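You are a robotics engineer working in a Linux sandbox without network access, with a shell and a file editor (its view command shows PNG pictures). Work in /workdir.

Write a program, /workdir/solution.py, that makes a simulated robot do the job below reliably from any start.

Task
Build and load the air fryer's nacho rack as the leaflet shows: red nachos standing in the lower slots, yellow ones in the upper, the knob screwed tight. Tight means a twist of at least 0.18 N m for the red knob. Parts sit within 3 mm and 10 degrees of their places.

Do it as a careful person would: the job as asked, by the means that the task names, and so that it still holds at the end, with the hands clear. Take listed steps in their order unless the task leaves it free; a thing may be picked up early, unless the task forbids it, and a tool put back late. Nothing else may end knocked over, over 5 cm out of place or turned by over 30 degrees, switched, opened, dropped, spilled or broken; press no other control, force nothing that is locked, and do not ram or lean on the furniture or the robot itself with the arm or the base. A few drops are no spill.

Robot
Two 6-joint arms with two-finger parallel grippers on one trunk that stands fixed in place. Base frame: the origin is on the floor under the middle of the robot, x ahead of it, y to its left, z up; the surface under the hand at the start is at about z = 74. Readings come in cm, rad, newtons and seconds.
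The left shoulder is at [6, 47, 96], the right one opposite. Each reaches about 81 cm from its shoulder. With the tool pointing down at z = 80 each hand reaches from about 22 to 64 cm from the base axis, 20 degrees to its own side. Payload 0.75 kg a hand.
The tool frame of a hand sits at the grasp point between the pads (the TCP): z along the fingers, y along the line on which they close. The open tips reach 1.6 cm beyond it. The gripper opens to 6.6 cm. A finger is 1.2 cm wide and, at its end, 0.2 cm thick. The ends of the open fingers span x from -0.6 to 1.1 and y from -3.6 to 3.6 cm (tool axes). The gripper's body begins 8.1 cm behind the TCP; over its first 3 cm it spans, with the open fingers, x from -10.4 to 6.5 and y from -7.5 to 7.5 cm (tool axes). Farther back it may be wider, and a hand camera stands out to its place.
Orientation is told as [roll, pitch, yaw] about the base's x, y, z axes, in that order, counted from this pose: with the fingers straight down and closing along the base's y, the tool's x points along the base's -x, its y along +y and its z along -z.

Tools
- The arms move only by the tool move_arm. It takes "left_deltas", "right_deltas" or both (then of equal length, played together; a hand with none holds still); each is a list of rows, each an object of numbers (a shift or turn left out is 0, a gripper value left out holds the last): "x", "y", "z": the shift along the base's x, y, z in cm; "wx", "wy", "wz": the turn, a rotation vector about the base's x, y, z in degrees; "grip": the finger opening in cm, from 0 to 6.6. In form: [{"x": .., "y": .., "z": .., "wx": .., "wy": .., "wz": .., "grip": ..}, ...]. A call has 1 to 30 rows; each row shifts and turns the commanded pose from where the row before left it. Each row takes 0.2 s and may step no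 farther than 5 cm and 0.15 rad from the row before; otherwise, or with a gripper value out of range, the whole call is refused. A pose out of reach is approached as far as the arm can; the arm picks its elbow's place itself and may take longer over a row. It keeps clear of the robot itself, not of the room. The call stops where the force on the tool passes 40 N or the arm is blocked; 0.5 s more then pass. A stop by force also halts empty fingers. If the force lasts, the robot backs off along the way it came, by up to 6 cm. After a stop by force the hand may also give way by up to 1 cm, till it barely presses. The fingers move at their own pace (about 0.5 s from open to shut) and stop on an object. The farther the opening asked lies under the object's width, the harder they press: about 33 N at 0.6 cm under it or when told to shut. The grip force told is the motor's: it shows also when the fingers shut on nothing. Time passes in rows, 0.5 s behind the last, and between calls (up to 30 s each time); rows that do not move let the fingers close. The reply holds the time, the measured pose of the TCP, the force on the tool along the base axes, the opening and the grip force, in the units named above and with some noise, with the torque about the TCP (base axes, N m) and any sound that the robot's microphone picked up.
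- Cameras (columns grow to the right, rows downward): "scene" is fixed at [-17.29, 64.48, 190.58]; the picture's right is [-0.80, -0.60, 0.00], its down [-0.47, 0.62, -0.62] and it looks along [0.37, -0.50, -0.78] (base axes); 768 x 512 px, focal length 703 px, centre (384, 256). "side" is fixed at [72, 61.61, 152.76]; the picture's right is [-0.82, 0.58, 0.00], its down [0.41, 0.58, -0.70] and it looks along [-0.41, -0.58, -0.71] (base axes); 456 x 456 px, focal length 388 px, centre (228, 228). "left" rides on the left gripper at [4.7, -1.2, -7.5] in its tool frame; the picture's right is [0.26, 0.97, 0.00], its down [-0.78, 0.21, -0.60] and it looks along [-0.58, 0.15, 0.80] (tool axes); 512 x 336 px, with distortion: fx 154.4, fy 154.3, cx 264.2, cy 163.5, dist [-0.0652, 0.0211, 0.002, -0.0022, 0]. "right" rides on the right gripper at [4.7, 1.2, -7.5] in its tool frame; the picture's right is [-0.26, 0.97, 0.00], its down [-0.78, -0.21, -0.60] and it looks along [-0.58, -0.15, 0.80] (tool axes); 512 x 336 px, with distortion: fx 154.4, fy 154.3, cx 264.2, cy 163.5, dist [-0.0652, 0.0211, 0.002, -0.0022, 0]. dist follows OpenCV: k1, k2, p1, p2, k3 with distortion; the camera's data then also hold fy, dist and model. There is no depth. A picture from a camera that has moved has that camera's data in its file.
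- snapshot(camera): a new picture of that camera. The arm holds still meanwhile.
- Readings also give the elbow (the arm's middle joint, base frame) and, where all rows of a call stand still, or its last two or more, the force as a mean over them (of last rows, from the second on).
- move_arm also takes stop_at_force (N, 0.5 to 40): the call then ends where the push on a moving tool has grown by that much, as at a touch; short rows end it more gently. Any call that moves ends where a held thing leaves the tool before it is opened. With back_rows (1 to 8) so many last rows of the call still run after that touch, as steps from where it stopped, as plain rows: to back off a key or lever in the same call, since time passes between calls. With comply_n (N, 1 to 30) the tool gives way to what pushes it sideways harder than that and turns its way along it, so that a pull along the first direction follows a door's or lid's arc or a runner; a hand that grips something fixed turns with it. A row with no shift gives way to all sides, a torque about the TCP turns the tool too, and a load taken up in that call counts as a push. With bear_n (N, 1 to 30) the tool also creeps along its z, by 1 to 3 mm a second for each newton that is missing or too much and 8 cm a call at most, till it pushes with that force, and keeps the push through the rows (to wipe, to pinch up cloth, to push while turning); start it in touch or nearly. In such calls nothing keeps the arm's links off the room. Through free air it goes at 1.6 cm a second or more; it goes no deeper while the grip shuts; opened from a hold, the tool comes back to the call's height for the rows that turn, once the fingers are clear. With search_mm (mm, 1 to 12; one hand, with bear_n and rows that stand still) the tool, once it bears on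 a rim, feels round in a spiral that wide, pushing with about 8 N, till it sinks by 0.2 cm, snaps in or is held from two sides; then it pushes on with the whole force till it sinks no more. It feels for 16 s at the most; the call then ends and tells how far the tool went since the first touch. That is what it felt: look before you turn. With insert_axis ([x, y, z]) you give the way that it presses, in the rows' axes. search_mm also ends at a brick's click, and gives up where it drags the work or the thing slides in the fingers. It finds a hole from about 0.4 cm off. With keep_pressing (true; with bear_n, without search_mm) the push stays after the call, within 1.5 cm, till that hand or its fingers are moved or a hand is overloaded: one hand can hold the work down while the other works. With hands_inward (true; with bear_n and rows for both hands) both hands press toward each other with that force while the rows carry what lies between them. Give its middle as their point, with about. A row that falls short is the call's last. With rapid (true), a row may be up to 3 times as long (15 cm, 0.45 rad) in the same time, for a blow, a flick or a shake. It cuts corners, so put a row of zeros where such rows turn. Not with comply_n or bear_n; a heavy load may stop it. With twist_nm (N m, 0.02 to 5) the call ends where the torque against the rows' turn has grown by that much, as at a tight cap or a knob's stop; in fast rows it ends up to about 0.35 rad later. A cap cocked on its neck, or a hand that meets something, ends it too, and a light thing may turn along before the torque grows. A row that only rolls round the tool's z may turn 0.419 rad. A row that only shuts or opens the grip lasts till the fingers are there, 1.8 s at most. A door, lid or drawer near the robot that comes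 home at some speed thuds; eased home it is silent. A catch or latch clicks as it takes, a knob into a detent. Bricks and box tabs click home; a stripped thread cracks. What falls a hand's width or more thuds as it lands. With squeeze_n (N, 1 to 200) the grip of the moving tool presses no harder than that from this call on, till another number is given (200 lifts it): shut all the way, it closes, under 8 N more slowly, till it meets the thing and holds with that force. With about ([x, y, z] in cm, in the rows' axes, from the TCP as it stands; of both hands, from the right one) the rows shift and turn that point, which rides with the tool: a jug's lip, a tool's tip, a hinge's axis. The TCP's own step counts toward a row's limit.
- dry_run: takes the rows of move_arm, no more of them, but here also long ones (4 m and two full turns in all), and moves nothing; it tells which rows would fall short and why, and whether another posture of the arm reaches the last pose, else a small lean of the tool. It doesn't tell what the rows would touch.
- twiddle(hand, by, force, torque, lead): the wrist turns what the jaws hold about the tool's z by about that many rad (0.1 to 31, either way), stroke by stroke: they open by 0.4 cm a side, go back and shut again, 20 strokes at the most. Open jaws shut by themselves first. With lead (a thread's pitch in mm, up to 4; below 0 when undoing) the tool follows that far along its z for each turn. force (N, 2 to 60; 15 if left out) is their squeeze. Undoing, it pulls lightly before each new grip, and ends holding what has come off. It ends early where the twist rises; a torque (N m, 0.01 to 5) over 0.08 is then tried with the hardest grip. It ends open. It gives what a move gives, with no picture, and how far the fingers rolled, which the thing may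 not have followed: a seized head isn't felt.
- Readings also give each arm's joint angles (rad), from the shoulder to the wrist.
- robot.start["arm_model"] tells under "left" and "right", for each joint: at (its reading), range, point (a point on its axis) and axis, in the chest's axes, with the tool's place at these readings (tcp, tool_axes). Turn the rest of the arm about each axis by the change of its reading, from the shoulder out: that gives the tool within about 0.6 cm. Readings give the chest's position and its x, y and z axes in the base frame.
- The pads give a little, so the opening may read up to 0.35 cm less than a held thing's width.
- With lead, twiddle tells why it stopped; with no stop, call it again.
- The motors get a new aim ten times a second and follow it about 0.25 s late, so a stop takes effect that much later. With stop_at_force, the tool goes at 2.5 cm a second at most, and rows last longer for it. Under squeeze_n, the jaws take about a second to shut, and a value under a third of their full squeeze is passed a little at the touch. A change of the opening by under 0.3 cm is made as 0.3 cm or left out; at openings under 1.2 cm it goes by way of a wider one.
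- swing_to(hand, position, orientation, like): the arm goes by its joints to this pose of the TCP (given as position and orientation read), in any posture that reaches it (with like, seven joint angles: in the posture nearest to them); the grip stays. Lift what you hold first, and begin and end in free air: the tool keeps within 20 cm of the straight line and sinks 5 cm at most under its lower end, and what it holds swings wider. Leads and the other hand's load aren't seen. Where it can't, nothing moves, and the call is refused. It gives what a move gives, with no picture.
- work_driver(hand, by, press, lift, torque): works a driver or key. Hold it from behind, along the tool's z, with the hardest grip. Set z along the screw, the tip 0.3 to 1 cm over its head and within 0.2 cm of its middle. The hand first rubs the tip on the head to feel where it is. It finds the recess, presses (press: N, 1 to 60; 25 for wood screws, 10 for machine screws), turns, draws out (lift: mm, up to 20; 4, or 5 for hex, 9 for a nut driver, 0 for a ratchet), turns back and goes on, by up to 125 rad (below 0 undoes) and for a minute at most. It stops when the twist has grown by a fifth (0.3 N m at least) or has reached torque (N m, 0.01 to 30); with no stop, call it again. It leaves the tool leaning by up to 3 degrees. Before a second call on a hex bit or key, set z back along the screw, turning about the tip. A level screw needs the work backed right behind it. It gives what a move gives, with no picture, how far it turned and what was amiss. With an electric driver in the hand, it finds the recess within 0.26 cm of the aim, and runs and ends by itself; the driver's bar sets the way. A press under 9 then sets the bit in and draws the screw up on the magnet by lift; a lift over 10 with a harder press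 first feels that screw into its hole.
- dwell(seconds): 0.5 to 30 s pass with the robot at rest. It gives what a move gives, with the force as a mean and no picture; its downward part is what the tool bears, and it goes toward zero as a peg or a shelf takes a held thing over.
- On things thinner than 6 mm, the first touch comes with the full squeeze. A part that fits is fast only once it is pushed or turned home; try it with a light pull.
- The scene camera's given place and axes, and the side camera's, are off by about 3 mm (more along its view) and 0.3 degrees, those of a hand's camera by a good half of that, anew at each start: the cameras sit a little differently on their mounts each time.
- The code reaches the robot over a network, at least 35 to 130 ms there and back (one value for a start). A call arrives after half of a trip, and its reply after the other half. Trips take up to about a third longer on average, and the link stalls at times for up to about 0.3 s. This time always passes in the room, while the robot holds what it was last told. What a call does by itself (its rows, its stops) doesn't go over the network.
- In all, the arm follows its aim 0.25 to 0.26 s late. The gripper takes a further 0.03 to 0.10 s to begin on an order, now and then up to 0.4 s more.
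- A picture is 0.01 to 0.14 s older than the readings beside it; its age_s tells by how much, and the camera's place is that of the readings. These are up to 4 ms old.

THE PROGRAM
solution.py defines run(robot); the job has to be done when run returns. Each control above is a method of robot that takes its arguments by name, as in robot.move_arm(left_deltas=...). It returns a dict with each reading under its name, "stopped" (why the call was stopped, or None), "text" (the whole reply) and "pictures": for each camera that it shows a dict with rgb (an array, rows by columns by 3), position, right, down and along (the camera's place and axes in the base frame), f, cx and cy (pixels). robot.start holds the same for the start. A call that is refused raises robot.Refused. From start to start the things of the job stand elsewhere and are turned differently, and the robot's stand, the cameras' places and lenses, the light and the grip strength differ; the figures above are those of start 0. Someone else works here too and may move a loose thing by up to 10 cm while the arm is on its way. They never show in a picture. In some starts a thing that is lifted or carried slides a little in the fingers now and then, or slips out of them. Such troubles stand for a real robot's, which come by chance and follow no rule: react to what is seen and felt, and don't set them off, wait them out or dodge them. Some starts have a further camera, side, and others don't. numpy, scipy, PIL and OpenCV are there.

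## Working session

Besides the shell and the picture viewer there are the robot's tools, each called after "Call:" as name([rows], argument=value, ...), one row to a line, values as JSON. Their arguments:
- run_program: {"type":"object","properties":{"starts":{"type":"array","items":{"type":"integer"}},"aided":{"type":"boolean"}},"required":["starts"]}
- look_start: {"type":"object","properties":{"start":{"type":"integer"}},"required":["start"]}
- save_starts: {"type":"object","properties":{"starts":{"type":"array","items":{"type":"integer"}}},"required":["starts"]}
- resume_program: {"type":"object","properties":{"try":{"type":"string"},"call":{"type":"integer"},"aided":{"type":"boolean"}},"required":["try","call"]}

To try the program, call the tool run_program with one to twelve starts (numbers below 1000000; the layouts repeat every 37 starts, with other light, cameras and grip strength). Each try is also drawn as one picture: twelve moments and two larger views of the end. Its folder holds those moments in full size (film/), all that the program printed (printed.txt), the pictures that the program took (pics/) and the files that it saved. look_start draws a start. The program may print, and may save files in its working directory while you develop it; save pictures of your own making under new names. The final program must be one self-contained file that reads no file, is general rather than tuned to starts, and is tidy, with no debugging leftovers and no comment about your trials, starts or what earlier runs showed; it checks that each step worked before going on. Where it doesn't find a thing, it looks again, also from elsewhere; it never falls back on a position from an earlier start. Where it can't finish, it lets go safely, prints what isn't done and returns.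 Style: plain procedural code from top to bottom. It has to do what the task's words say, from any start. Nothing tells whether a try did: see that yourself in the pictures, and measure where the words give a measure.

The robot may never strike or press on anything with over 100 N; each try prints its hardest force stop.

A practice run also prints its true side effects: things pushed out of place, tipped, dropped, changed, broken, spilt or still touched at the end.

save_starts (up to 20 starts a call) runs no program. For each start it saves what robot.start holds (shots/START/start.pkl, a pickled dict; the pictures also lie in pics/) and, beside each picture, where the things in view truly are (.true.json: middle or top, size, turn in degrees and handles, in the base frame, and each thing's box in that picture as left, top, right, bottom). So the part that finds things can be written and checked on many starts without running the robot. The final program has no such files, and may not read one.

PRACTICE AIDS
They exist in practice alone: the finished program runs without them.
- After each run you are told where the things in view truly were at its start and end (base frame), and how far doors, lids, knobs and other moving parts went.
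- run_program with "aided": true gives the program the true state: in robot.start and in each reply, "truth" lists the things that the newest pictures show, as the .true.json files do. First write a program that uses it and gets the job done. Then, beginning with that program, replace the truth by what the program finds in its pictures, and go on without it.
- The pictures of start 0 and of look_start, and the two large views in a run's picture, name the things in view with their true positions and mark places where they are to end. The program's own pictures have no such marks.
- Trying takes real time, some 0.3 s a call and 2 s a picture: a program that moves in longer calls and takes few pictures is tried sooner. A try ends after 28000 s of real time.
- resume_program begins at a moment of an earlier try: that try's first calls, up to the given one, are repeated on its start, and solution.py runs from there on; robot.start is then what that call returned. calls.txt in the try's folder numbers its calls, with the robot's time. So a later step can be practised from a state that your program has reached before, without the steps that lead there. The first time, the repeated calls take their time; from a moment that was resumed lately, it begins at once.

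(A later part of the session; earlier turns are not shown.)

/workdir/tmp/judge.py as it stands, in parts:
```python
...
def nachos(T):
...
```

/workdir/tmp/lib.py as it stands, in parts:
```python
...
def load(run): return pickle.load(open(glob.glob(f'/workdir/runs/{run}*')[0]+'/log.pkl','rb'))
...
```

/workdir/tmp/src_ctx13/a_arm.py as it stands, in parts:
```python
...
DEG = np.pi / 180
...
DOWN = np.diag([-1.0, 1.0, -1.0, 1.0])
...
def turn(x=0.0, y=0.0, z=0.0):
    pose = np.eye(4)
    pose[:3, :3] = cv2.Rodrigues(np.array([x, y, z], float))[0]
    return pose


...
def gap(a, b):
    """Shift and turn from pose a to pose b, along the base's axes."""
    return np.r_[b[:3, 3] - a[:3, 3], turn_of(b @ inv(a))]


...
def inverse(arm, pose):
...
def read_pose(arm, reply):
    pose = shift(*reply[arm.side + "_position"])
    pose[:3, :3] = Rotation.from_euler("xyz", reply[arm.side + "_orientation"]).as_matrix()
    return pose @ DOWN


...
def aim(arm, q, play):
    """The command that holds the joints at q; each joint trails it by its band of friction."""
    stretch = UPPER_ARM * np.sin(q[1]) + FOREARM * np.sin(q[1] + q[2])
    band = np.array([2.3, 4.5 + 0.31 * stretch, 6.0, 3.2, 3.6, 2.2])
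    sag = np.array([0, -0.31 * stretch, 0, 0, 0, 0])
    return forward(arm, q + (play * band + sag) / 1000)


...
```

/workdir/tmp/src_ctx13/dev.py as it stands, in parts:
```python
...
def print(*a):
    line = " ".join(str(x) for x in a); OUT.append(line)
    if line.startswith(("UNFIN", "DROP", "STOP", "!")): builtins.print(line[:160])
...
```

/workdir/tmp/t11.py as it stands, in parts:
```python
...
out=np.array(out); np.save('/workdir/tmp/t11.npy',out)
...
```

```bash
cd /workdir; cat tmp/mv.py; cat > tmp/t39.py <<'E'
# t39.py RUN a b : calls with pan/rack truth
import sys; sys.path.insert(0,'/workdir/tmp')
from judge import *
d=glob.glob(f'/workdir/runs/{sys.argv[1]}*')[0]; a,b=int(sys.argv[2]),int(sys.argv[3])
for n,name,kw,o in pickle.load(open(d+'/mov.pkl','rb')):
    if a<=n<=b:
        s='left' if 'left_deltas' in kw else 'right'; T=o['T']; N=nachos(T)
        tag='<'.join([t for t in o['tag'].split('<') if t not in ('order','send','drive')][:2])
        print(n,tag[:22].ljust(22),s[0],'t%.1f'%o['clock'],np.array(o[s+'_position']),'F',np.array(o[s+'_contact_force']),'Tz %.2f'%o[s+'_wrist_torque'][2],'o',o[s+'_opening'],
          [(t[0][6:7],*t[1],t[2]) for t in T if 'pan' in t[0] or 'knob' in t[0]],[t[2] for t in T if 'rack' in t[0]],''.join(k for k,v in sorted(N.items()) if v[3]>4))
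E
python3 tmp/t39.py 056_start222 696 704; echo;  python3 tmp/t39.py 056_start234 772 781; echo; python3 tmp/t39.py 056_start238 932 943; echo; python3 tmp/t39.py 056_start255 777 788
```

```text
import sys,pickle,glob,numpy as np
np.set_printoptions(precision=2,suppress=True,linewidth=170)
M=pickle.load(open(glob.glob(f'/workdir/runs/{sys.argv[1]}*')[0]+'/mov.pkl','rb'))
a,b=int(sys.argv[2]),int(sys.argv[3])
for n,name,kw,o in M:
    if a<=n<=b:
        h='left' if 'left_deltas' in kw or kw.get('hand')=='left' else 'right'; rows=kw.get(h+'_deltas',[])
        S=np.array([[r.get(k,0) for k in ('x','y','z','wx','wy','wz')] for r in rows]).reshape(-1,6)
        print(n,name[:5],h[0],len(rows),S.sum(0),'->',np.array(o[h+'_position']),'F',np.array(o[h+'_contact_force']),o[h+'_opening'],(o['stopped'] or '')[:400 if len(sys.argv)>4 else 40])
        if len(sys.argv)>4 and a==b: print(S); print(o['text'])
696 glide<close_in         r t934.6 [ 33.29 -12.97  77.9 ] F [1.5 1.7 4.4] Tz 0.07 o 4.8 [('d', 34.0, -1.3, 79.1, -90.0)] [-91.0, 90.0] 
697 lower<close_in         r t935.4 [ 33.35 -13.13  77.23] F [-10.7 -14.    5.5] Tz 0.05 o 4.8 [('d', 34.0, -1.3, 79.1, -90.0)] [-90.0, 90.0] 
698 lower<close_in         r t936.7 [ 33.39 -13.02  77.18] F [-5.2 -8.1 10.4] Tz 0.33 o 4.54 [('d', 34.0, -1.2, 79.1, -90.0)] [-90.0, 90.0] 
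699 lower<close_in         r t937.5 [ 33.38 -13.    77.09] F [-0.4 -6.8 17.8] Tz 0.56 o 4.51 [('d', 34.0, -1.2, 79.1, -90.0)] [-90.0, 90.0] 
700 lower<close_in         r t938.5 [ 33.4  -13.02  77.02] F [-12.2 -21.   21.3] Tz 0.84 o 4.52 [('d', 34.0, -1.2, 79.1, -90.0)] [-90.0, 90.0] 
701 squeeze<shut_on        r t944.0 [ 33.1  -12.58  76.48] F [-11.2 -11.8   9.6] Tz 0.42 o 2.97 [('d', 34.3, -0.9, 79.1, -89.0)] [-88.0, 91.0] 
702 squeeze<shut_on        r t945.4 [ 33.13 -12.56  76.47] F [-10.5 -13.3   9.8] Tz 0.28 o 2.65 [('d', 34.4, -0.8, 79.1, -88.0)] [-88.0, 92.0] r0r1r2
703 glide<travel           r t948.8 [34.51 -1.76 87.71] F [3.1 3.5 3.6] Tz 0.02 o 2.65 [('d', 34.4, -0.8, 79.1, -88.0)] [-88.0, 92.0] r0r1r2

772 lower<sink             l t1034.8 [37.16 -5.16 82.89] F [-6.5 -0.5  7.1] Tz 0.02 o 2.34 [('d', 36.8, -6.2, 79.1, -99.0)] [-98.0, -99.0] 
773 lower<sink             l t1035.6 [37.17 -5.16 82.89] F [-1.1 -7.5  9.4] Tz -0.08 o 2.34 [('d', 36.8, -6.2, 79.1, -99.0)] [-98.0, -99.0] 
774 lower<sink             l t1036.4 [37.18 -5.16 82.89] F [-2.  -7.5  8.7] Tz -0.08 o 2.34 [('d', 36.8, -6.2, 79.1, -99.0)] [-98.0, -99.0] 
775 lower<sink             l t1037.2 [37.17 -5.16 82.89] F [-12.4   8.7   4.9] Tz -0.03 o 2.34 [('d', 36.8, -6.2, 79.1, -99.0)] [-98.0, -99.0] 
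776 lower<sink             l t1038.0 [37.17 -5.16 82.9 ] F [-18.2  16.8   3.2] Tz 0.03 o 2.34 [('d', 36.8, -6.2, 79.1, -99.0)] [-98.0, -99.0] 
777 lower<sink             l t1038.7 [37.19 -5.17 82.87] F [ -0.8 -10.7  13.6] Tz -0.07 o 2.34 [('d', 36.8, -6.2, 79.1, -99.0)] [-98.0, -99.0] 
778 lower<sink             l t1039.5 [37.19 -5.17 82.87] F [-6.9 -2.9 11.2] Tz -0.02 o 2.34 [('d', 36.8, -6.2, 79.1, -99.0)] [-98.0, -99.0] 
779 ease<sink              l t1040.3 [37.17 -5.15 82.88] F [-10.1   4.    4.3] Tz -0.01 o 2.34 [('d', 36.8, -6.2, 79.1, -99.0)] [-98.0, -99.0] 
780 open_to<let_go         l t1041.3 [37.51 -4.93 82.89] F [-7.4  1.1  4.7] Tz 0.05 o 3.45 [('d', 37.1, -5.9, 79.1, -99.0)] [-100.0, -99.0] r1r2r5r6
781 glide<let_go           l t1042.7 [38.28 -3.6  86.82] F [-2.6  2.5 -6. ] Tz 0.04 o 3.54 [('d', 37.2, -5.7, 79.1, -98.0)] [-98.0, -98.0] r1r2r5

932 lower<close_in         l t1361.7 [45.89  7.46 86.24] F [ 3.8 -4.7  4.8] Tz 0.02 o 4.64 [('d', 45.8, 7.3, 79.1, -99.0)] [-100.0, -99.0] 
933 lower<close_in         l t1362.5 [45.84  7.45 85.97] F [-7.4  8.1  0.8] Tz -0.07 o 4.64 [('d', 45.8, 7.3, 79.1, -99.0)] [-100.0, -99.0] 
934 lower<close_in         l t1363.3 [45.85  7.06 86.13] F [-10.5  10.8   0.2] Tz -0.03 o 4.64 [('d', 45.8, 7.3, 79.1, -99.0)] [-100.0, -99.0] 
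935 squeeze<shut_on        l t1366.1 [45.77  6.78 85.98] F [ 6.1 -5.8  5.3] Tz -0.01 o 2.7 [('d', 45.8, 7.3, 79.1, -99.0)] [-100.0, -99.0] 
936 squeeze<turn_knob      l t1366.9 [45.76  6.78 85.97] F [-13.   12.8   0.1] Tz -0.02 o 2.62 [('d', 45.8, 7.3, 79.1, -99.0)] [-100.0, -99.0] 
937 bear<turn_knob         l t1367.7 [45.78  6.78 85.96] F [-3.1  1.9 15.6] Tz 0.00 o 2.62 [('d', 45.8, 7.3, 79.1, -99.0)] [-100.0, -99.0] 
938 roll<turn_knob         l t1369.1 [45.73  6.78 85.95] F [-17.1  16.5  12.1] Tz 0.12 o 2.62 [('d', 45.8, 7.3, 79.1, -99.0)] [-100.0, -99.0] 
939 roll<turn_knob         l t1376.2 [46.8   6.88 85.86] F [-1.9  4.2  7.2] Tz 0.08 o 2.62 [('d', 46.3, 6.8, 79.1, -98.0)] [-99.0, -98.0] r0r5r6r7
940 bear<turn_knob         l t1377.0 [46.78  6.87 85.87] F [ 24.3 -20.5   3.6] Tz 0.09 o 2.62 [('d', 46.3, 6.8, 79.1, -98.0)] [-99.0, -98.0] r0r5r6r7
941 squeeze<turn_knob      l t1377.8 [46.66  6.87 85.79] F [ 21.  -17.6   2. ] Tz 0.09 o 2.7 [('d', 46.3, 6.8, 79.1, -98.0)] [-99.0, -98.0] r0r5r6r7
942 open_to<let_go         l t1379.7 [46.66  6.86 85.8 ] F [-5.8  6.6 -2.7] Tz 0.03 o 3.88 [('d', 46.3, 6.8, 79.1, -98.0)] [-99.0, -98.0] r0r5r6r7
943 glide<let_go           l t1381.1 [45.97  7.   90.11] F [-1.1  3.5 -7.6] Tz -0.01 o 3.88 [('d', 46.3, 6.8, 79.1, -98.0)] [-99.0, -98.0] r0r5r6r7

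777 lower<sink             r t1030.0 [35.96 -2.83 85.91] F [-0.9  0.9 21.3] Tz 0.03 o 2.66 [('d', 35.9, -2.3, 79.1, -97.0)] [-97.0, -97.0] 
778 lower<sink             r t1030.8 [35.96 -2.83 85.91] F [-0.9 -0.3 22.1] Tz 0.01 o 2.66 [('d', 35.9, -2.3, 79.1, -97.0)] [-97.0, -97.0] 
779 ease<sink              r t1031.5 [35.93 -2.84 85.92] F [-10.7 -11.7  -1.3] Tz -0.01 o 2.66 [('d', 35.9, -2.3, 79.1, -97.0)] [-97.0, -97.0] 
780 squeeze<turn_knob      r t1032.3 [35.93 -2.84 85.92] F [ -8.3 -10.5  -2.7] Tz 0.03 o 2.66 [('d', 35.9, -2.3, 79.1, -97.0)] [-97.0, -97.0] 
781 bear<turn_knob         r t1033.0 [35.95 -2.85 85.92] F [-7.2 -9.3 12.9] Tz 0.03 o 2.66 [('d', 35.9, -2.3, 79.1, -97.0)] [-97.0, -97.0] 
782 roll<turn_knob         r t1034.4 [35.94 -2.83 85.91] F [ -8.7 -11.5  11.9] Tz 0.03 o 2.66 [('d', 35.9, -2.3, 79.1, -97.0)] [-97.0, -97.0] 
783 roll<turn_knob         r t1041.0 [36.06 -2.4  85.81] F [ 4.8 10.9 11.2] Tz 0.01 o 2.66 [('d', 35.9, -2.3, 79.1, -97.0)] [-97.0, -96.0] 
784 bear<turn_knob         r t1041.7 [35.98 -2.56 85.84] F [ 2.6  7.  -1. ] Tz 0.00 o 2.66 [('d', 35.7, -2.5, 79.1, -95.0)] [-95.0, -95.0] r4
785 squeeze<turn_knob      r t1043.0 [35.95 -2.57 85.83] F [ 4.8 10.8  1.2] Tz 0.04 o 2.74 [('d', 35.7, -2.5, 79.1, -95.0)] [-95.0, -95.0] r4
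786 open_to<let_go         r t1044.3 [35.94 -2.55 85.83] F [-0.4 -0.2 -0.3] Tz 0.02 o 3.91 [('d', 35.7, -2.5, 79.1, -95.0)] [-95.0, -95.0] r4
787 glide<let_go           r t1045.7 [36.33 -2.69 90.55] F [-1.1  0.3 -6.8] Tz -0.02 o 3.91 [('d', 35.7, -2.5, 79.1, -95.0)] [-95.0, -95.0] r4
788 open_to<look_closely   r t1046.7 [36.43 -2.67 90.86] F [ 9.2 13.9 -1.6] Tz 0.00 o 4.64 [('d', 35.7, -2.5, 79.1, -95.0)] [-95.0, -95.0] r4
```

```bash
cd /workdir; grep -a -n 'stroke\|knob rests\|^knob\|took\|refit knob' runs/056_start238/out.txt | awk -F: '$1>0' | grep -a -A40 'knob left' | head -50 | cut -c1-200
```

```text
917:knob left 0.7
918:  refit knob [41.59 36.99 74.01 -0.    0.    7.26] 0.52 25
923:  took 2.77 [-0.8 -0.7 -0.6 -0.1  0.1  0.2]
924:  refit knob [ 46.33   7.61  84.84   0.15   0.39 -35.92] 0.74 20
932:knob rests [-1.   0.5  0.4  0.3  0.6  0.1]
933:stroke 899 q5 2.55 [ 45.87   7.62  83.41   0.     0.   176.88] over seat 0.55 0.02 2.77 [([45.8, 7.3, 79.1], -99.0)]
934:  refit knob [  45.97    7.33   83.43   -0.09    0.08 -178.68] 0.79 37
941:  took 2.77 [-0.6  0.  -2.5  0.   0.4 -0.1]
942:stroke 920 q5 2.56 [ 46.07   7.5   83.43   0.     0.   -95.97] over seat 0.57 0.06 2.7 [([45.8, 7.3, 79.1], -99.0)]
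943:  refit knob [ 45.97   7.37  83.34   0.02   0.12 -94.42] 0.9 45
948:  took 2.7 [-0.9 -4.4 -2.4 -0.3 -0.2 -0.2]
949:stroke 939 q5 2.55 [46.48  7.04 83.34  0.    0.   -8.31] over seat 0.48 0.12 2.62 [([45.8, 7.3, 79.1], -99.0)]
950:  refit knob [46.43  6.89 83.26  0.06 -0.04 -7.98] 0.94 46
956:  took 2.74 [-0.7 -1.4 -3.6 -0.   0.1  0.2]
957:stroke 959 q5 2.56 [46.55  7.02 83.26  0.    0.   79.14] over seat 0.4 0.13 2.66 [([46.3, 6.8, 79.1], -98.0)]
958:  refit knob [46.47  6.86 83.19  0.03 -0.09 82.33] 0.76 39
964:  took 2.77 [-1.  -1.7 -3.9  0.4  0.2 -0.2]
965:stroke 979 q5 2.56 [ 46.53   7.02  83.19   0.     0.   172.29] over seat 0.33 0.06 2.66 [([46.3, 6.8, 79.1], -98.0)]
966:  refit knob [ 46.37   6.94  83.14  -0.03  -0.17 174.83] 0.76 38
972:  took 2.74 [-0.7  0.5 -3.7  0.4  0.1 -0. ]
973:stroke 999 q5 2.55 [ 46.52   7.09  83.14   0.     0.   -98.  ] over seat 0.27 0.1 2.66 [([46.2, 6.9, 79.1], -97.0)]
975:  refit knob [ 46.41   6.95  83.02   0.05   0.13 -96.52] 0.86 42
977:  took 2.74 [-1.   0.4 -1.2  0.2  0.1  0. ]
978:stroke 1015 q5 2.54 [46.53  7.1  83.02  0.    0.   -9.56] over seat 0.16 0.1 2.66 [([46.2, 6.9, 79.1], -97.0)]
979:  refit knob [ 46.35   6.97  82.93  -0.05   0.23 -10.48] 0.84 42
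984:  took 2.74 [-0.2  2.1 -2.6  0.4  0.7 -0.2]
985:stroke 1034 q5 2.53 [46.53  7.1  82.93  0.    0.   79.08] over seat 0.07 0.09 2.66 [([46.2, 6.9, 79.1], -97.0)]
986:  refit knob [46.4   6.94 82.88 -0.04 -0.07 82.07] 0.84 42
989:  took 2.58 [-1.   1.1 -6.3  0.6  0.3  0.3]
993:stroke 1056 q5 -0.08 [ 46.26   7.3   82.88   0.     0.   -38.29] over seat 0.02 0.11 2.55 [([46.2, 6.9, 79.1], -97.0)]
995:  refit knob [ 46.35   7.01  82.86   0.11  -0.03 -41.12] 0.88 28
996:knob over seat 0.0023234567676038154
1010:  took 0.15 [-1.2 -1.  -0.8 -0.1  0.4 -0.1]
1067:  took 2.77 [-0.5  0.7 -3.7 -0.   0.2  0. ]
1081:  took 0.15 [-1.7 -0.  -3.2 -0.   0.2 -0.1]
1100:  took 0.15 [-0.2  0.7 -5.4 -0.3  0.2  0.2]
1123:  took 0.15 [ 0.8 -1.5 -1.8 -0.3  0.   0.2]
1141:  took 0.15 [ 0.6  0.5  1.9  0.3 -0.2 -0. ]
1164:  took 0.19 [ 0.6 -0.6 -0.7  0.2 -0.2 -0.2]
1185:  took 0.11 [-1.7  0.9 -3.1 -0.2  0.3  0. ]
1209:  took 0.19 [ 0.4 -0.6 -1.6 -0.3 -0.3 -0.2]
```

```bash
cd /workdir; sed -n 140,343p src/d_find.py
```

```text
def note(thing, pose):
    """Keep a thing's pose. A rack on the post keeps the order of its slots, and tells where the pan is."""
    if thing is job.pan:
        pose = placed(*pose[:3, 3], yaw_of(thing.pose))
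    if thing is job.tier:
        pose = pose @ turn(z=45 * DEG * round((yaw_of(thing.pose) - yaw_of(pose)) / (45 * DEG)))
        note(job.pan, shift(z=-thing.foot) @ pose)
    thing.pose = pose


def see_again(thing, view):
    """Refine a thing's pose from a picture. Returns whether it is still about where it was."""
    pose, merit = refit(thing, view, thing.pose)
    if merit < 0.45 and thing.name == "rack":
        pose, merit = refit(thing, view, match_holes(view, thing.pose, 0.9, 9))
    if merit >= 0.45:
        note(thing, pose)
    return merit >= 0.45


def see_post(view):
    """Refine the pan's place from the bright tip of its post."""
    pose, share, count = fit([view], steel_paint, [POST_TIP], job.pan.pose, (0.3, 0.3, 0.02, 1e-4, 1e-4, 1e-4),
                             (5, 3, 2, 1.5))
    if VERBOSE: print('  post', six(pose), share, count) #DEV
    if share > 0.45 and count > 8 and apart(pose[:3, 3], job.pan.pose[:3, 3]) < 0.3:
        note(job.pan, pose)


def square_up(view, rack):
    """Turn a rack's pose by an eighth if need be, so that its axes lie as the square hole in its hub."""
    hole = box(0.95, 0.95, 2.09, 2.1)
    fits = [fit([view], rack_paint, [hole], rack.pose @ turn(z=yaw), (0.05, 0.05, 0.02, 1e-4, 1e-4, 1e-4), (2, 1.5))[1]
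            for yaw in (0, 45 * DEG)]
    if VERBOSE: print('  square', fits) #DEV
    if fits[1] > fits[0]:
        rack.pose = rack.pose @ turn(z=45 * DEG)


def between_stands(point):
    return all(arm.stand.pose is None or side_of(arm) * apply(inv(arm.stand.pose), point)[1] < -3.5 for arm in job.arms)


def nacho_colour(views, pose, tilt):
    """'red' or 'yellow' for a nacho that stands at the pose, upright or tipped over by tilt, else None."""
    value = 0.0
    for angle in (0, -tilt, tilt):
        values = [sample(view, red_paint(view), apply(pose @ turn(x=angle), NACHO_BACK)[None]) for view in views]
        if np.isfinite(values).sum() > 3:
            value = max(value, np.nanmedian(values), key=abs)
    if VERBOSE: print('  chroma', round(value)) #DEV
    return "red" if value < -20 else "yellow" if value > 12 else None


def floor_plan(views, near):
    """For each cell of the table: how far it is from the table's edge, and from things that are no parts of the job."""
    points, kinds = top_view(views, near, 70, job.table)
    blue = cv2.morphologyEx((kinds == BLUE).astype(np.uint8), cv2.MORPH_OPEN, np.ones((3, 3)))
    _, parts, stats, _ = cv2.connectedComponentsWithStats(blue)
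    large = np.isin(parts, 1 + np.flatnonzero(stats[1:, cv2.CC_STAT_AREA] > 0.1 * stats[1:, cv2.CC_STAT_AREA].max()))
    table = np.zeros_like(blue)
    cv2.fillConvexPoly(table, cv2.convexHull(cv2.findNonZero(large.astype(np.uint8))), 1)
    taken = (table > 0) & (blue == 0)
    for x, y, radius, top in obstacles():
        taken &= apart(points.T, (x, y)).T > radius + 2.5
    taken = cv2.morphologyEx(taken.astype(np.uint8), cv2.MORPH_OPEN, np.ones((7, 7)))
    edge, room, depth = (CELL * cv2.distanceTransform(m, cv2.DIST_L2, cv2.DIST_MASK_PRECISE)
                         for m in (table, 1 - taken, taken))
    return SimpleNamespace(points=points, edge=edge, room=room - depth)


def obstacles(without=()):
    """The things of the job as upright cylinders: x, y, radius and the height of the top."""
    found = []
    for thing in job.loose + [arm.stand for arm in job.arms]:
        if any(thing is other for other in without):
            continue
        if thing.name == "stand":
            found += [(*(thing.pose @ slot)[:2, 3], 3.8, job.table + 5.7) for slot in thing.slots]
        else:
            found.append((*thing.pose[:2, 3], thing.radius, job.table + thing.height))
    return found


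# ---------------------------------------------------------------- looking round

def side_of(arm):
    return np.sign(arm.shoulder[1])


def park(arm):
    """Raise the hand and take it back to its own side."""
    home = tool_at(arm.shoulder + 30 * heading(-10 * DEG * side_of(arm)) + (0, 0, job.table + 24 - arm.shoulder[2]), 0)
    if apart(where(arm)[:3, 3], home[:3, 3]) > 3:
        travel(arm, home)


def travel(arm, pose, clear=None, **options):
    """Go up, across at a safe height over the table, and down to the pose. The other arm makes way first."""
    if job.busy is not arm:
        other, job.busy = job.busy, None
        if other is not None:
            park(other)
        job.busy = arm
    if clear is None:
        clear = job.top + (6.5 if arm.holding else 4.0)
    stops = []
    for end in (where(arm), pose):
        high = shift(z=max(job.table + clear - end[2, 3], 0)) @ end
        while not reaches(arm, high) and high[2, 3] > end[2, 3] + 0.1:
            high = shift(*-0.3 * heading(bearing(arm.shoulder, high[:3, 3]))) @ high
        stops.append(high)
    return glide(arm, *stops, pose, **options)


def look_over(arm, middle, aside=0.0):
    """Pictures from high up that together show the table round a point."""
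    views = []
    for ahead in (-15, 2, 19):
        travel(arm, vantage(arm, np.r_[middle[0] + ahead, middle[1] + aside, job.table], 36, 0.0))
        views.append(look(arm))
    return views


def locate(arm, thing):
    """Look for a thing where it was last seen, then farther round. Returns the pictures."""
    thing = job.tier if thing is job.pan and job.tier else thing
    last = thing.pose[:3, 3]
    for distance, within in ((22, 12), (32, 16), (None, 45)):
        if distance is None:
            views = look_over(arm, last, 8 * side_of(arm))
        else:
            travel(arm, vantage(arm, last + (0, 0, thing.z), distance), rest=1)
            views = [look(arm)]
            if thing.radius > 2 and see_again(thing, views[0]):
                return views
        pose = seek(thing, views, last, within)
        if pose is not None:
            note(thing, pose)
            return views
    raise Unfinished("the %s was not found" % thing.name)


def agree_on_pan(middle):
    """Turn each arm's frame about its shoulder till both arms see the pan in the same place."""
    seen = [seek(job.pan, arm.views, middle, 40) for arm in job.arms]
    if any(pose is None for pose in seen):
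        return
    levers = [np.cross((0, 0, 1), pose[:3, 3] - arm.shoulder)[:2] for arm, pose in zip(job.arms, seen)]
    angles = np.linalg.solve(np.c_[levers[0], -levers[1]], seen[1][:2, 3] - seen[0][:2, 3])
    print('agree', angles * 1000) #DEV
    if abs(angles).max() < 0.04:
        for arm, angle in zip(job.arms, angles):
            swing = shift(*arm.shoulder) @ turn(z=angle) @ shift(*-arm.shoulder)
            arm.offsets[0] += angle
            for thing in arm.views + [arm.rack]:
                thing.pose = swing @ thing.pose


def survey():
    """Calibrate both arms on their racks, find all the things and map the table."""
    for arm in job.arms:
        home = arm.shoulder + 45 * heading(-33 * DEG * side_of(arm))
        seen = [make_view(arm, job.robot.start["pictures"][arm.side])]
        for aside in (0, -10, 10, None):
            places = find_discs(seen, [GREY], 8.4, job.table + 0.5, home, 24)
            arm.rack.pose = calibrate(arm, shift(*places[0])) if places else None
            if arm.rack.pose is not None or aside is None:
                break
            seen = look_over(arm, home, aside)
        need(arm.rack.pose is not None, "the %s rack was not found" % arm.side)
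        arm.views = look_over(arm, arm.rack.pose[:3, 3])
    middle = (job.arms[0].rack.pose[:3, 3] + job.arms[1].rack.pose[:3, 3]) / 2
    agree_on_pan(middle)
    for aside in (-12, 12, None):
        views = job.arms[0].views + job.arms[1].views
        for arm in job.arms:
            if arm.stand.pose is None:
                arm.stand.pose = seek(arm.stand, arm.views, arm.rack.pose[:3, 3] + (5, 18 * side_of(arm), 0), 22)
        for part in job.loose:
            if part.pose is None and (part is job.pan or job.pan.pose is not None):
                part.pose = seek(part, views, middle, 45)
        missing = [thing.name for thing in job.loose + [arm.stand for arm in job.arms] if thing.pose is None]
        if not missing or aside is None:
            break
        for arm in job.arms:
            arm.views = look_over(arm, arm.rack.pose[:3, 3] + (4, 0, 0), aside * side_of(arm))
    need(not missing, "not found: " + ", ".join(missing))
    job.floor = floor_plan(views, middle)
    for arm in job.arms: arm.views = None #DEV


def begin(robot):
    job.robot, job.table, job.busy, job.tier, job.top = robot, 74.0, None, None, TIP
    job.arms = [new_arm(side, robot.start) for side in ("left", "right")]
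    job.pan, job.riser, job.knob = job.loose = [new_thing(name) for name in ("pan", "riser", "knob")]
    for arm in job.arms:
        arm.rack, arm.stand = new_thing("rack"), new_thing("stand")
        job.loose.append(arm.rack)
    take(robot.start)
```

```bash
cd /workdir; grep -n 'FINGER' src/*.py | head; sed -n '/^FINGER/,+4p' src/b_see.py; for d in runs/05[2346]_*; do python3 - $d <<'E'
import sys,pickle,re,numpy as np
d=sys.argv[1]; t=open(d+'/out.txt').read()
m=re.search(r'^knob (left|right) ([\d.]+|inf)\n  refit knob \[ *([-\d.]+) +([-\d.]+)',t,re.M); s=re.search(r'^stroke \d+ q5 \S+ \[ *([-\d.]+) +([-\d.]+)',t,re.M)
if m and s: print(d[5:], m[2], '%.1f'%np.hypot(float(m[3])-float(s[1]),float(m[4])-float(s[2])), 'carried' if 'carry knob' in t else '', end=' | ')
E
done; echo; cat tmp/t11.py
```

```text
src/b_see.py:6:FINGER = np.array([(x, y, z) for x, z, thick in ((0.75, 1.7, 0.4), (-0.7, 1.7, 0.4), (1.1, -0.5, 1.2), (1.7, -3.0, 3.4),
src/b_see.py:70:    fingers = [cover(view, apply(view.tool, (FINGER + (0, arm.opening / 2, 0)) * (1, side, 1))) for side in (-1, 1)]
src/e_hand.py:27:    fingers = np.concatenate([(FINGER + (0, opening / 2, 0)) * (1, side, 1) for side in (-1, 1)])
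FINGER = np.array([(x, y, z) for x, z, thick in ((0.75, 1.7, 0.4), (-0.7, 1.7, 0.4), (1.1, -0.5, 1.2), (1.7, -3.0, 3.4),
                                                  (2.2, -6.0, 3.6), (-2.2, -6.5, 3.6)) for y in (-0.03, thick)])


def camera_pose(picture):
052_start16 0.9 29.6 carried | 052_start18 inf 26.3 carried | 052_start27 1.1 17.8 carried | 052_start28 0.5 27.3 carried | 052_start29 inf 24.4 carried | 052_start30 0.6 25.8  | 052_start31 2.6 32.8 carried | 052_start32 1.1 27.3 carried | 052_start33 8.9 25.9  | 052_start34 inf 25.2 carried | 052_start35 0.9 28.1  | 052_start4 1.9 17.3 carried | 053_start16 1.0 29.4 carried | 053_start24 2.6 18.9 carried | 053_start31 2.8 33.3 carried | 053_start32 1.1 27.9 carried | 053_start36 0.5 21.1 carried | 053_start53 0.9 29.2 carried | 054_start101 1.0 18.4 carried | 054_start112 0.9 23.8 carried | 054_start123 3.3 33.6 carried | 054_start134 0.9 17.7 carried | 054_start145 inf 24.7 carried | 054_start156 inf 28.9 carried | 054_start16 0.7 28.5 carried | 054_start167 0.3 17.1 carried | 054_start178 0.6 25.5  | 054_start189 0.8 21.6  | 054_start200 inf 29.9 carried | 054_start90 0.8 29.1 carried | 056_start222 17.6 11.8  | 056_start226 0.8 21.6  | 056_start229 2.2 24.4 carried | 056_start231 1.0 30.6 carried | 056_start234 2.2 34.0 carried | 056_start237 inf 29.3 carried | 056_start238 0.7 29.7 carried | 056_start241 0.8 17.9 carried | 056_start245 0.9 17.5 carried | 056_start249 0.5 18.2 carried | 056_start252 0.9 25.0  | 056_start255 10.4 26.7  | 
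import sys,pickle,glob,numpy as np
sys.path.insert(0,'/workdir/tmp')
exec(open('/workdir/src/a_arm.py').read())
np.set_printoptions(precision=1,suppress=True,linewidth=190)
d=glob.glob(f'/workdir/runs/{sys.argv[1]}*')[0]; s=int(d.split('start')[-1])
M=pickle.load(open(d+'/mov.pkl','rb')); S=pickle.load(open(f'/workdir/shots/{s%37}/start.pkl','rb'))
side=sys.argv[2]; arm=SimpleNamespace(side=side,shoulder=np.add(S['chest position'],S['arm_model'][side]['point'][1]))
cmd=shift(*S[side+'_position'])@DOWN; print(S[side+'_position'],S[side+'_orientation'])
last=inverse(arm,read_pose(arm,S)); out=[]
for n,name,kw,o in M:
    if side+'_deltas' not in kw: continue
    for r in kw[side+'_deltas']:
        v=np.array([r.get(k,0) for k in ('x','y','z','wx','wy','wz')],float)
        p=cmd[:3,3]+v[:3]; cmd=turn(*v[3:]*DEG)@cmd; cmd[:3,3]=p
    q=inverse(arm,read_pose(arm,o))
    if o['stopped']: cmd=read_pose(arm,o); print('stop',n)
    e=(inverse(arm,cmd)-q)*1000; out.append(np.r_[n,q,e,(q-last)*1000,o[side+'_opening']]); last=q
out=np.array(out); np.save('/workdir/tmp/t11.npy',out)
for a in range(0,len(out),150):
    o=out[a:a+150]; row=[]
    for j in range(6):
        up=o[o[:,13+j]>3,7+j]; dn=o[o[:,13+j]<-3,7+j]
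        row.append('%5.1f±%3.1f/%5.1f±%3.1f'%(np.median(up),1.5*np.median(abs(up-np.median(up))),np.median(dn),1.5*np.median(abs(dn-np.median(dn)))))
    print(int(o[0,0]),' | '.join(row))
```

```bash
cd /workdir; python3 tmp/t11.py 056_start255 right; python3 tmp/t11.py 056_start238 left
```

```text
[31.18, -16.88, 110.79] [-0.007, 0.007, 0.002]
stop 893
stop 925
26 125.1±15.8/119.8±26.0 | -118.4±42.2/-163.4±72.3 | -38.9±71.5/-39.4±116.8 |  -2.9±4.6/ -6.6±5.2 | 174.5±36.5/154.6±21.4 | 126.6±11.9/124.9±20.4
220 136.1±4.4/125.4±13.3 | -129.6±19.9/-145.5±56.2 |   1.7±80.8/-46.7±56.7 |  -1.8±5.9/ -4.2±6.3 | 174.2±25.1/157.1±18.9 | 138.8±8.3/132.4±16.1
490 123.6±4.7/120.9±2.1 | -134.2±21.4/-114.9±46.1 | -27.4±57.7/-31.5±73.3 |  -5.7±5.4/ -7.4±6.4 | 140.9±57.8/144.2±30.3 | 127.6±14.1/129.8±14.9
667 122.0±3.3/118.9±4.3 | -94.0±27.4/-85.3±13.4 | -64.1±25.1/-105.0±73.2 |  -0.5±4.8/ -0.6±5.2 | 176.3±34.5/142.5±15.0 | 128.4±5.3/122.1±4.3
882  11.2±4.3/  0.0±12.7 |  19.4±22.0/-16.4±32.3 |  13.2±12.9/  8.3±14.9 | -20.2±28.5/-19.9±33.8 | -21.0±22.1/-33.7±22.0 |  43.2±30.5/ 36.3±39.4
1143   5.4±5.6/  4.6±4.3 |  12.7±2.4/-13.9±29.3 |   9.9±14.4/  9.0±11.7 | -11.7±23.2/-14.1±24.9 | -11.6±15.2/-29.8±18.4 |  38.5±15.0/ 34.7±16.2
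[31.02, 17.22, 109.52] [0.011, 0.007, 0.0]
stop 1001
stop 1051
1 -23.7±19.0/-15.4±7.8 |  81.0±33.9/ 20.5±24.2 | -95.7±85.4/-181.9±31.9 |   4.2±7.7/  2.7±7.9 |  65.9±39.9/ 31.3±47.7 | -18.3±13.6/-20.0±19.5
214 -13.0±3.7/-15.1±3.2 |  57.1±3.8/ 18.8±25.8 | -94.1±12.7/-107.8±16.0 |   2.6±3.5/  0.4±5.3 |  45.8±44.3/ 34.7±11.6 | -13.3±5.1/-18.0±6.0
462 -22.8±13.2/-15.1±4.4 |  62.5±46.1/ 33.8±26.5 | -96.4±92.1/-119.7±100.0 |  -2.7±7.3/ -4.6±6.8 |  43.1±48.2/ 37.6±51.3 | -14.2±10.2/-23.6±11.2
705 -14.0±8.9/-12.8±3.9 |  60.0±9.6/ 45.8±14.8 | -104.5±41.6/-128.8±43.5 |  -0.0±8.3/ -2.3±7.2 |  47.4±15.4/ 38.6±13.9 | -10.0±9.7/-10.9±9.1
918  -7.0±10.0/ -8.9±4.8 |  61.6±73.7/  7.1±54.3 |   8.9±93.1/-148.5±104.4 |  -1.8±6.3/  0.3±13.1 |   5.1±75.0/  1.3±78.3 |   0.6±12.4/ -9.7±8.1
1133  15.1±8.9/ -0.4±10.1 |  12.8±10.4/-27.1±30.8 |  17.3±14.4/ 11.8±13.6 | -25.6±8.1/-30.3±8.1 | -30.2±17.3/-25.6±17.8 |  38.6±20.4/ 35.1±17.5
1370   0.9±8.5/ -2.6±8.1 |  13.3±10.4/-28.5±20.6 |  11.3±14.7/  9.4±11.8 |  -2.4±30.4/-10.9±26.2 | -11.5±14.8/-13.6±17.4 |  31.1±14.0/ 21.1±13.8
```

```bash
cd /workdir; cat > tmp/t40.py <<'E'
import sys,pickle,glob,numpy as np
exec(open('/workdir/src/a_arm.py').read())
np.set_printoptions(precision=1,suppress=True,linewidth=190)
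d=glob.glob(f'/workdir/runs/{sys.argv[1]}*')[0]; side=sys.argv[2]
M=pickle.load(open(d+'/mov.pkl','rb')); D={r[0]:r for r in pickle.load(open(d+'/drives.pkl','rb')) if r[1]==side}
K=pickle.load(open(d+'/log.pkl','rb'))[-1]; arm=[a for a in pickle.loads(K['job'])['arms'] if a.side==side][0]
cmd=DOWN.copy(); E=[]; first=True
def flush(t):
    global E
    if E: E=np.array(E); print(t,len(E),'median',np.median(E,0),'sd',1.5*np.median(abs(E-np.median(E,0)),0))
    E=[]
for n,name,kw,o in M:
    if side+'_deltas' not in kw: continue
    for r in kw[side+'_deltas']:
        v=np.array([r.get(k,0) for k in ('x','y','z','wx','wy','wz')],float)
        p=cmd[:3,3]+v[:3]; cmd=turn(*v[3:]*DEG)@cmd; cmd[:3,3]=p
    if o['stopped']: flush(n); cmd=read_pose(arm,o); print('stop',n,o['stopped'][:150])
    if n in D and 'travel' in o['tag']:
        a=aim(arm,D[n][6],D[n][5])
        if first: cmd[:3,3]=a[:3,3]; first=False
        E.append(gap(a,cmd)*np.r_[10,10,10,1000,1000,1000])
        if len(E)==25: flush(n)
flush('end')
E
python3 tmp/t40.py 056_start255 right; python3 tmp/t40.py 056_start249 right
```

```text
110 25 median [ -1.1   2.6   1.3   2.5 -10.3  -5. ] sd [1.1 1.4 2.5 4.4 7.1 2.8]
419 25 median [-0.7  2.1  0.9  3.5 -8.6 -3.8] sd [1.  1.2 2.1 5.9 3.  5.4]
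619 25 median [ -1.7   1.9   0.4   5.6 -11.4  -4.2] sd [1.  1.3 1.5 5.8 8.5 2.7]
827 25 median [ -1.7   2.4   0.3   7.  -10.2  -5.1] sd [1.3 1.1 1.4 5.4 6.3 2.7]
893 3 median [ -2.9   0.4   0.9  14.9 -13.6  -5.6] sd [0.2 0.4 2.  0.2 4.2 1.5]
stop 893 stopped in row 1 (right hand): the held thing left the tool; the commanded pose is now the measured one
925 2 median [-1.8 -0.3 -3.  34.2 14.   6.3] sd [1.5 0.7 1.9 7.8 3.8 3.2]
stop 925 stopped in row 16 (right hand): the torque grew by the amount asked; the commanded pose is now the measured one
end 18 median [ -0.6  -0.5  -7.6  -8.3   2.9 -23.3] sd [ 1.6  1.2  2.9 11.3 21.3  3.8]
96 20 median [ -0.7  -0.    0.5   1.3 -11.8  -1.7] sd [1.1 0.9 2.2 5.1 5.9 5.2]
stop 96 stopped in row 15 (right hand): the held thing left the tool; the commanded pose is now the measured one
298 25 median [ -1.5  -2.2  -6.1 -11.  -12.9   4.8] sd [ 0.6  1.2  2.1  7.8 14.1  2.5]
641 25 median [ -1.3  -3.3  -7.3  -8.2 -14.6   2. ] sd [ 0.5  1.2  1.9  8.6 10.   3.4]
824 25 median [ -2.1  -3.9  -7.2 -10.4 -13.2   3.5] sd [ 0.8  0.9  2.3 10.1 10.8  5.6]
894 3 median [ -4.4  -5.4  -5.7  30.9 -28.    5.4] sd [0.2 0.6 1.5 1.1 0.4 1.2]
stop 894 stopped in row 1 (right hand): the held thing left the tool; the commanded pose is now the measured one
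984 5 median [-0.7 -0.9 -3.7 27.8 11.9  0.4] sd [0.9 0.2 1.8 2.  2.6 3.9]
stop 984 stopped in row 30 (right hand): the torque grew by the amount asked; the commanded pose is now the measured one
1323 25 median [ -0.1  -2.2  -8.2  22.1 -25.2 -26.2] sd [ 0.7  1.2  3.3 18.7 19.3  4.4]
end 10 median [ -0.1  -2.4  -6.8  19.  -27.5 -26.7] sd [ 0.7  1.   2.3 26.5 18.2  2.9]
```

```bash
cd /workdir; cat > tmp/t41.py <<'E'
# knob strokes: motion of the other joints (mrad), TCP (mm), pan (mm, deg)
import sys,pickle,glob,numpy as np
exec(open('/workdir/src/a_arm.py').read())
np.set_printoptions(precision=0,suppress=True,linewidth=190)
for d in sorted(glob.glob(f'/workdir/runs/{sys.argv[1]}*')):
    M=pickle.load(open(d+'/mov.pkl','rb')); K=pickle.load(open(d+'/log.pkl','rb'))[-1]; A={a.side:a for a in pickle.loads(K['job'])['arms']}
    out=[]; stops={'left':0,'right':0}
    for i,(n,name,kw,o) in enumerate(M):
        s='left' if 'left_deltas' in kw else 'right'
        if 'turn_knob' in o['tag'] and len(kw[s+'_deltas'])>=25 and 'wz' in kw[s+'_deltas'][0] and 'roll' in o['tag'] and 'twist_nm' in kw:
            a,b=read_pose(A[s],M[i-1][3]),read_pose(A[s],o); dq=(inverse(A[s],b)-inverse(A[s],a))[:5]*1000
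            pan=[[t for t in m[3]['T'] if 'pan' in t[0]] for m in (M[i-1],M[min(i+3,len(M)-1)])]
            pm=np.hypot(*np.subtract(pan[0][0][1],pan[1][0][1])[:2])*10 if all(pan) else -1
            out.append('%s%.0f/%.0f/%.0f'%('*'*stops[s],abs(dq).max(),np.linalg.norm(gap(a,b)[:2])*10,pm))
        if o['stopped']: stops[s]=1
    print(d[-8:],' '.join(out))
E
python3 tmp/t41.py 056; python3 tmp/t41.py 054
```

```text
start222 17/3/0 24/2/0 19/0/0 25/0/0 19/1/1 20/4/0 22/1/0 17/2/0 30/2/0
start226 15/4/1 17/2/0 16/1/1 17/0/1 23/1/1 30/1/0 20/1/0 9/5/0 19/2/0
start229 46/2/0 34/2/0 34/3/0 37/2/0 31/0/0 37/0/1 37/1/0 40/2/1 75/0/0
start231 32/4/0 23/1/1 10/1/0 14/1/0 18/0/0 11/0/0 8/2/0 6/0/0 10/2/0
start234 17/4/2 19/1/1 16/5/0 21/2/0 12/0/0 12/0/1 12/1/0 19/2/0 20/1/1
start237 17/1/1 14/1/0 12/3/0 15/1/0 18/3/0 17/3/3 14/2/0 13/4/0 35/3/1
start238 28/1/0 11/3/0 27/11/7 10/5/0 11/4/1 8/2/0 *44/1/0 *42/1/0 *53/1/1
start241 18/5/0 12/2/0 14/2/0 7/1/0 11/1/0 16/4/1 18/3/0 17/2/0 9/1/0
start245 13/1/0 12/1/1 6/2/0 24/5/0 14/1/0 13/0/0 12/0/0 10/1/0 8/2/0
start249 *45/1/0 *38/1/0 *45/1/0 *40/0/1 *43/5/0 *40/2/0 *39/1/0 *53/1/0 *34/0/0
start252 32/4/0 14/1/1 15/4/0 12/3/0 10/4/0 13/4/1 14/2/0 9/2/1 15/1/0
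start255 25/4/3 10/1/1 6/3/1 15/0/1 8/0/0 10/3/0 6/1/1 *53/1/0 *67/4/0
start101 *83/1/0 *35/3/2 *29/3/0 *35/2/0 *28/5/1 *31/2/1 *35/2/0 *33/4/1 *54/4/1
start112 19/0/0 20/0/0 22/1/0 22/1/0 21/1/0 21/1/0 25/3/1 24/2/0 44/0/0
start123 *53/3/0 *51/1/0 *46/1/1 *49/2/0 *36/1/0 *40/3/0 *57/3/1 *52/0/0 *26/1/0
start134 18/1/0 24/3/0 34/3/0 27/2/0 43/1/0 16/0/0 20/1/0 24/2/0 28/2/0
start145 19/3/1 19/2/0 18/1/0 11/3/0 25/2/0 21/2/0 35/3/0 24/1/0 42/4/0
start156 35/6/0 15/3/0 9/1/0 13/2/0 17/2/0 17/1/0 7/0/1 16/2/0 9/1/0
_start16 *102/0/0 *40/2/0 *44/2/0 *53/3/1 *43/2/0 *37/2/1 *42/4/0 *42/1/0 *42/2/0
start167 58/7/0 21/2/0 20/1/0 22/0/0 26/2/0 18/1/0 21/2/0 22/0/0 26/1/0
start178 164/0/0 98/1/0 94/1/0 95/1/1 100/1/0 95/1/0 97/0/2 101/0/0 135/1/0
start189 18/2/0 5/0/0 6/1/0 23/1/0 10/1/0 18/1/0 20/1/0 19/4/0 9/2/0
start200 15/0/0 25/0/0 20/4/0 16/2/0 13/0/0 12/1/0 21/2/0 10/3/0 8/2/0
_start90 *91/0/0 *46/2/0 *34/2/0 *33/3/0 *47/0/0 *51/0/0 *40/1/0 *35/1/0 *48/3/0
```

```bash
cd /workdir; cat > tmp/t42.py <<'E'
import sys,pickle,glob,numpy as np
exec(open('/workdir/src/a_arm.py').read())
np.set_printoptions(precision=0,suppress=True,linewidth=190)
d=glob.glob(f'/workdir/runs/{sys.argv[1]}*')[0]; side=sys.argv[2]; a,b=int(sys.argv[3]),int(sys.argv[4])
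M=pickle.load(open(d+'/mov.pkl','rb')); D={r[0]:r for r in pickle.load(open(d+'/drives.pkl','rb')) if r[1]==side}
K=pickle.load(open(d+'/log.pkl','rb'))[-1]; arm=[x for x in pickle.loads(K['job'])['arms'] if x.side==side][0]
cmd=None
for n,name,kw,o in M:
    if side+'_deltas' not in kw or n>b: continue
    q=inverse(arm,read_pose(arm,o))
    if cmd is not None:
      for r in kw[side+'_deltas']:
        v=np.array([r.get(k,0) for k in ('x','y','z','wx','wy','wz')],float)
        p=cmd[:3,3]+v[:3]; cmd=turn(*v[3:]*DEG)@cmd; cmd[:3,3]=p
    if n<=a and n in D and 'travel' in o['tag']: cmd=aim(arm,D[n][6],D[n][5])
    if n>=a: print(n,'<'.join([t for t in o['tag'].split('<') if t not in ('order','send','drive')][:2]).ljust(24),'dq',((q-last)*1000).clip(-999,999),'cmd-q',(inverse(arm,cmd)-q)*1000,o[side+'_opening'],o[side+'_finger_force'],(o['stopped'] or '')[30:70])
    last=q
E
python3 tmp/t42.py 056_start255 right 879 899; python3 - <<'E'
import pickle
M=pickle.load(open('/workdir/runs/056_start255/mov.pkl','rb'))
print([m[3]['text'] for m in M if m[0]==893][0][:700])
E
```

```text
879 glide<travel             dq [   7.    2.   34.  -15.  -37. -999.] cmd-q [ 1. -2. 11. -0. -9. -3.] 4.64 0.1 
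880 glide<travel             dq [ 0.  2. -0. -1. -0.  1.] cmd-q [ 1. -4. 11.  1. -9. -4.] 4.64 0.0 
882 glide<close_in           dq [ -2.  -8.  52.   7. -73. -14.] cmd-q [ -2. -44.  18.   0. -14.  -1.] 4.64 0.1 
883 lower<close_in           dq [ -1.  -1.  25.   1. -24.   2.] cmd-q [-2.  4.  5. -3. -2.  4.] 4.64 0.1 
884 lower<close_in           dq [  0.  20. -14.  -1.   0.   1.] cmd-q [-0. -3.  4. -9. -7.  4.] 4.64 0.1 
885 lower<close_in           dq [ 0. -0. 10. -9. -1.  0.] cmd-q [ 0. -3.  9. -1.  4.  4.] 4.64 0.1 
886 lower<close_in           dq [ 0.  1.  3. 11. -3.  3.] cmd-q [ 1. -4.  5.  3. -7.  0.] 4.64 0.0 
887 squeeze<shut_on          dq [-1.  1. -0.  5.  0.  0.] cmd-q [ 1. -5.  5. -2. -7. -0.] 2.74 3.6 
888 squeeze<turn_knob        dq [-1. -2.  3.  1. -3. -1.] cmd-q [ 2. -3.  2. -3. -4.  1.] 2.62 29.9 
889 bear<turn_knob           dq [-0.  0. -1. -0.  1. -0.] cmd-q [ 2. 28.  4. -3. -5.  1.] 2.62 30.4 
890 roll<turn_knob           dq [ 1.  0. -0. -2. -0. 97.] cmd-q [ 1. 27.  5.  1. -4.  3.] 2.62 30.4 
891 roll<turn_knob           dq [ -0.  -1.   5.  -6.  -4. 999.] cmd-q [  8.  14.  26. -14. -29.  17.] 2.62 29.8 
892 bear<turn_knob           dq [ 0. -0.  1.  0. -1.  2.] cmd-q [  8. -22.  23. -14. -28.  15.] 2.62 30.0 
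893 squeeze<turn_knob        dq [ 0. -2. 10. -0. -5.  1.] cmd-q [  8. -21.  13. -14. -22.  15.] 2.58 3.8  the held thing left the tool; the comma
894 open_to<let_go           dq [-0.  1. -2.  1.  1.  2.] cmd-q [  8. -21.  15. -15. -24.  13.] 3.88 0.1 
895 glide<let_go             dq [ -0. -30. -66.  -0.  96.  -3.] cmd-q [  8. -52.  11. -14. -13.  15.] 3.88 0.1 
896 open_to<look_closely     dq [-0. -0. -0.  0.  0.  2.] cmd-q [  8. -52.  11. -14. -13.  13.] 4.67 0.1 
897 glide<travel             dq [   1.  -20.  -38.    8.   49. -999.] cmd-q [ -3. -39.  32.  10. -36.  -8.] 4.67 0.1 
898 glide<travel             dq [   5.   30.   17.  -29.  -28. -999.] cmd-q [ 6. -2. -1.  3. -0. -4.] 4.67 0.0 
clock: 1254.2
left_position: [35.53, 41.24, 99.27]
left_orientation: [0.021, -0.023, -0.091]
left_contact_force: [0.0, -0.3, 0.9]
left_mean force: [0.07, 0.2, -0.16]
left_wrist_torque: [-0.02, -0.03, 0.03]
left_opening: 3.57
left_finger_force: 0.0
left_joint angles: [0.208, -0.176, 0.0, 1.995, -0.024, 1.304, 0.122]
left_elbow: [6.61, 46.89, 126.61]
right_position: [35.88, -2.98, 85.07]
right_orientation: [-0.01, -0.03, -1.571]
right_contact_force: [1.3, 1.7, 0.4]
right_mean force: [8.1, 10.07, 3.32]
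right_wrist_torque: [-0.34, 0.25, -0.01]
right_opening: 2.58
right_finger_force: 3.8
right_joint angles: [0.977, 0.763, 0.0, 1.096, -0.009, 1.311, 2.55]
right_elbow: [20.0, -26.23, 113.61]
right 
```

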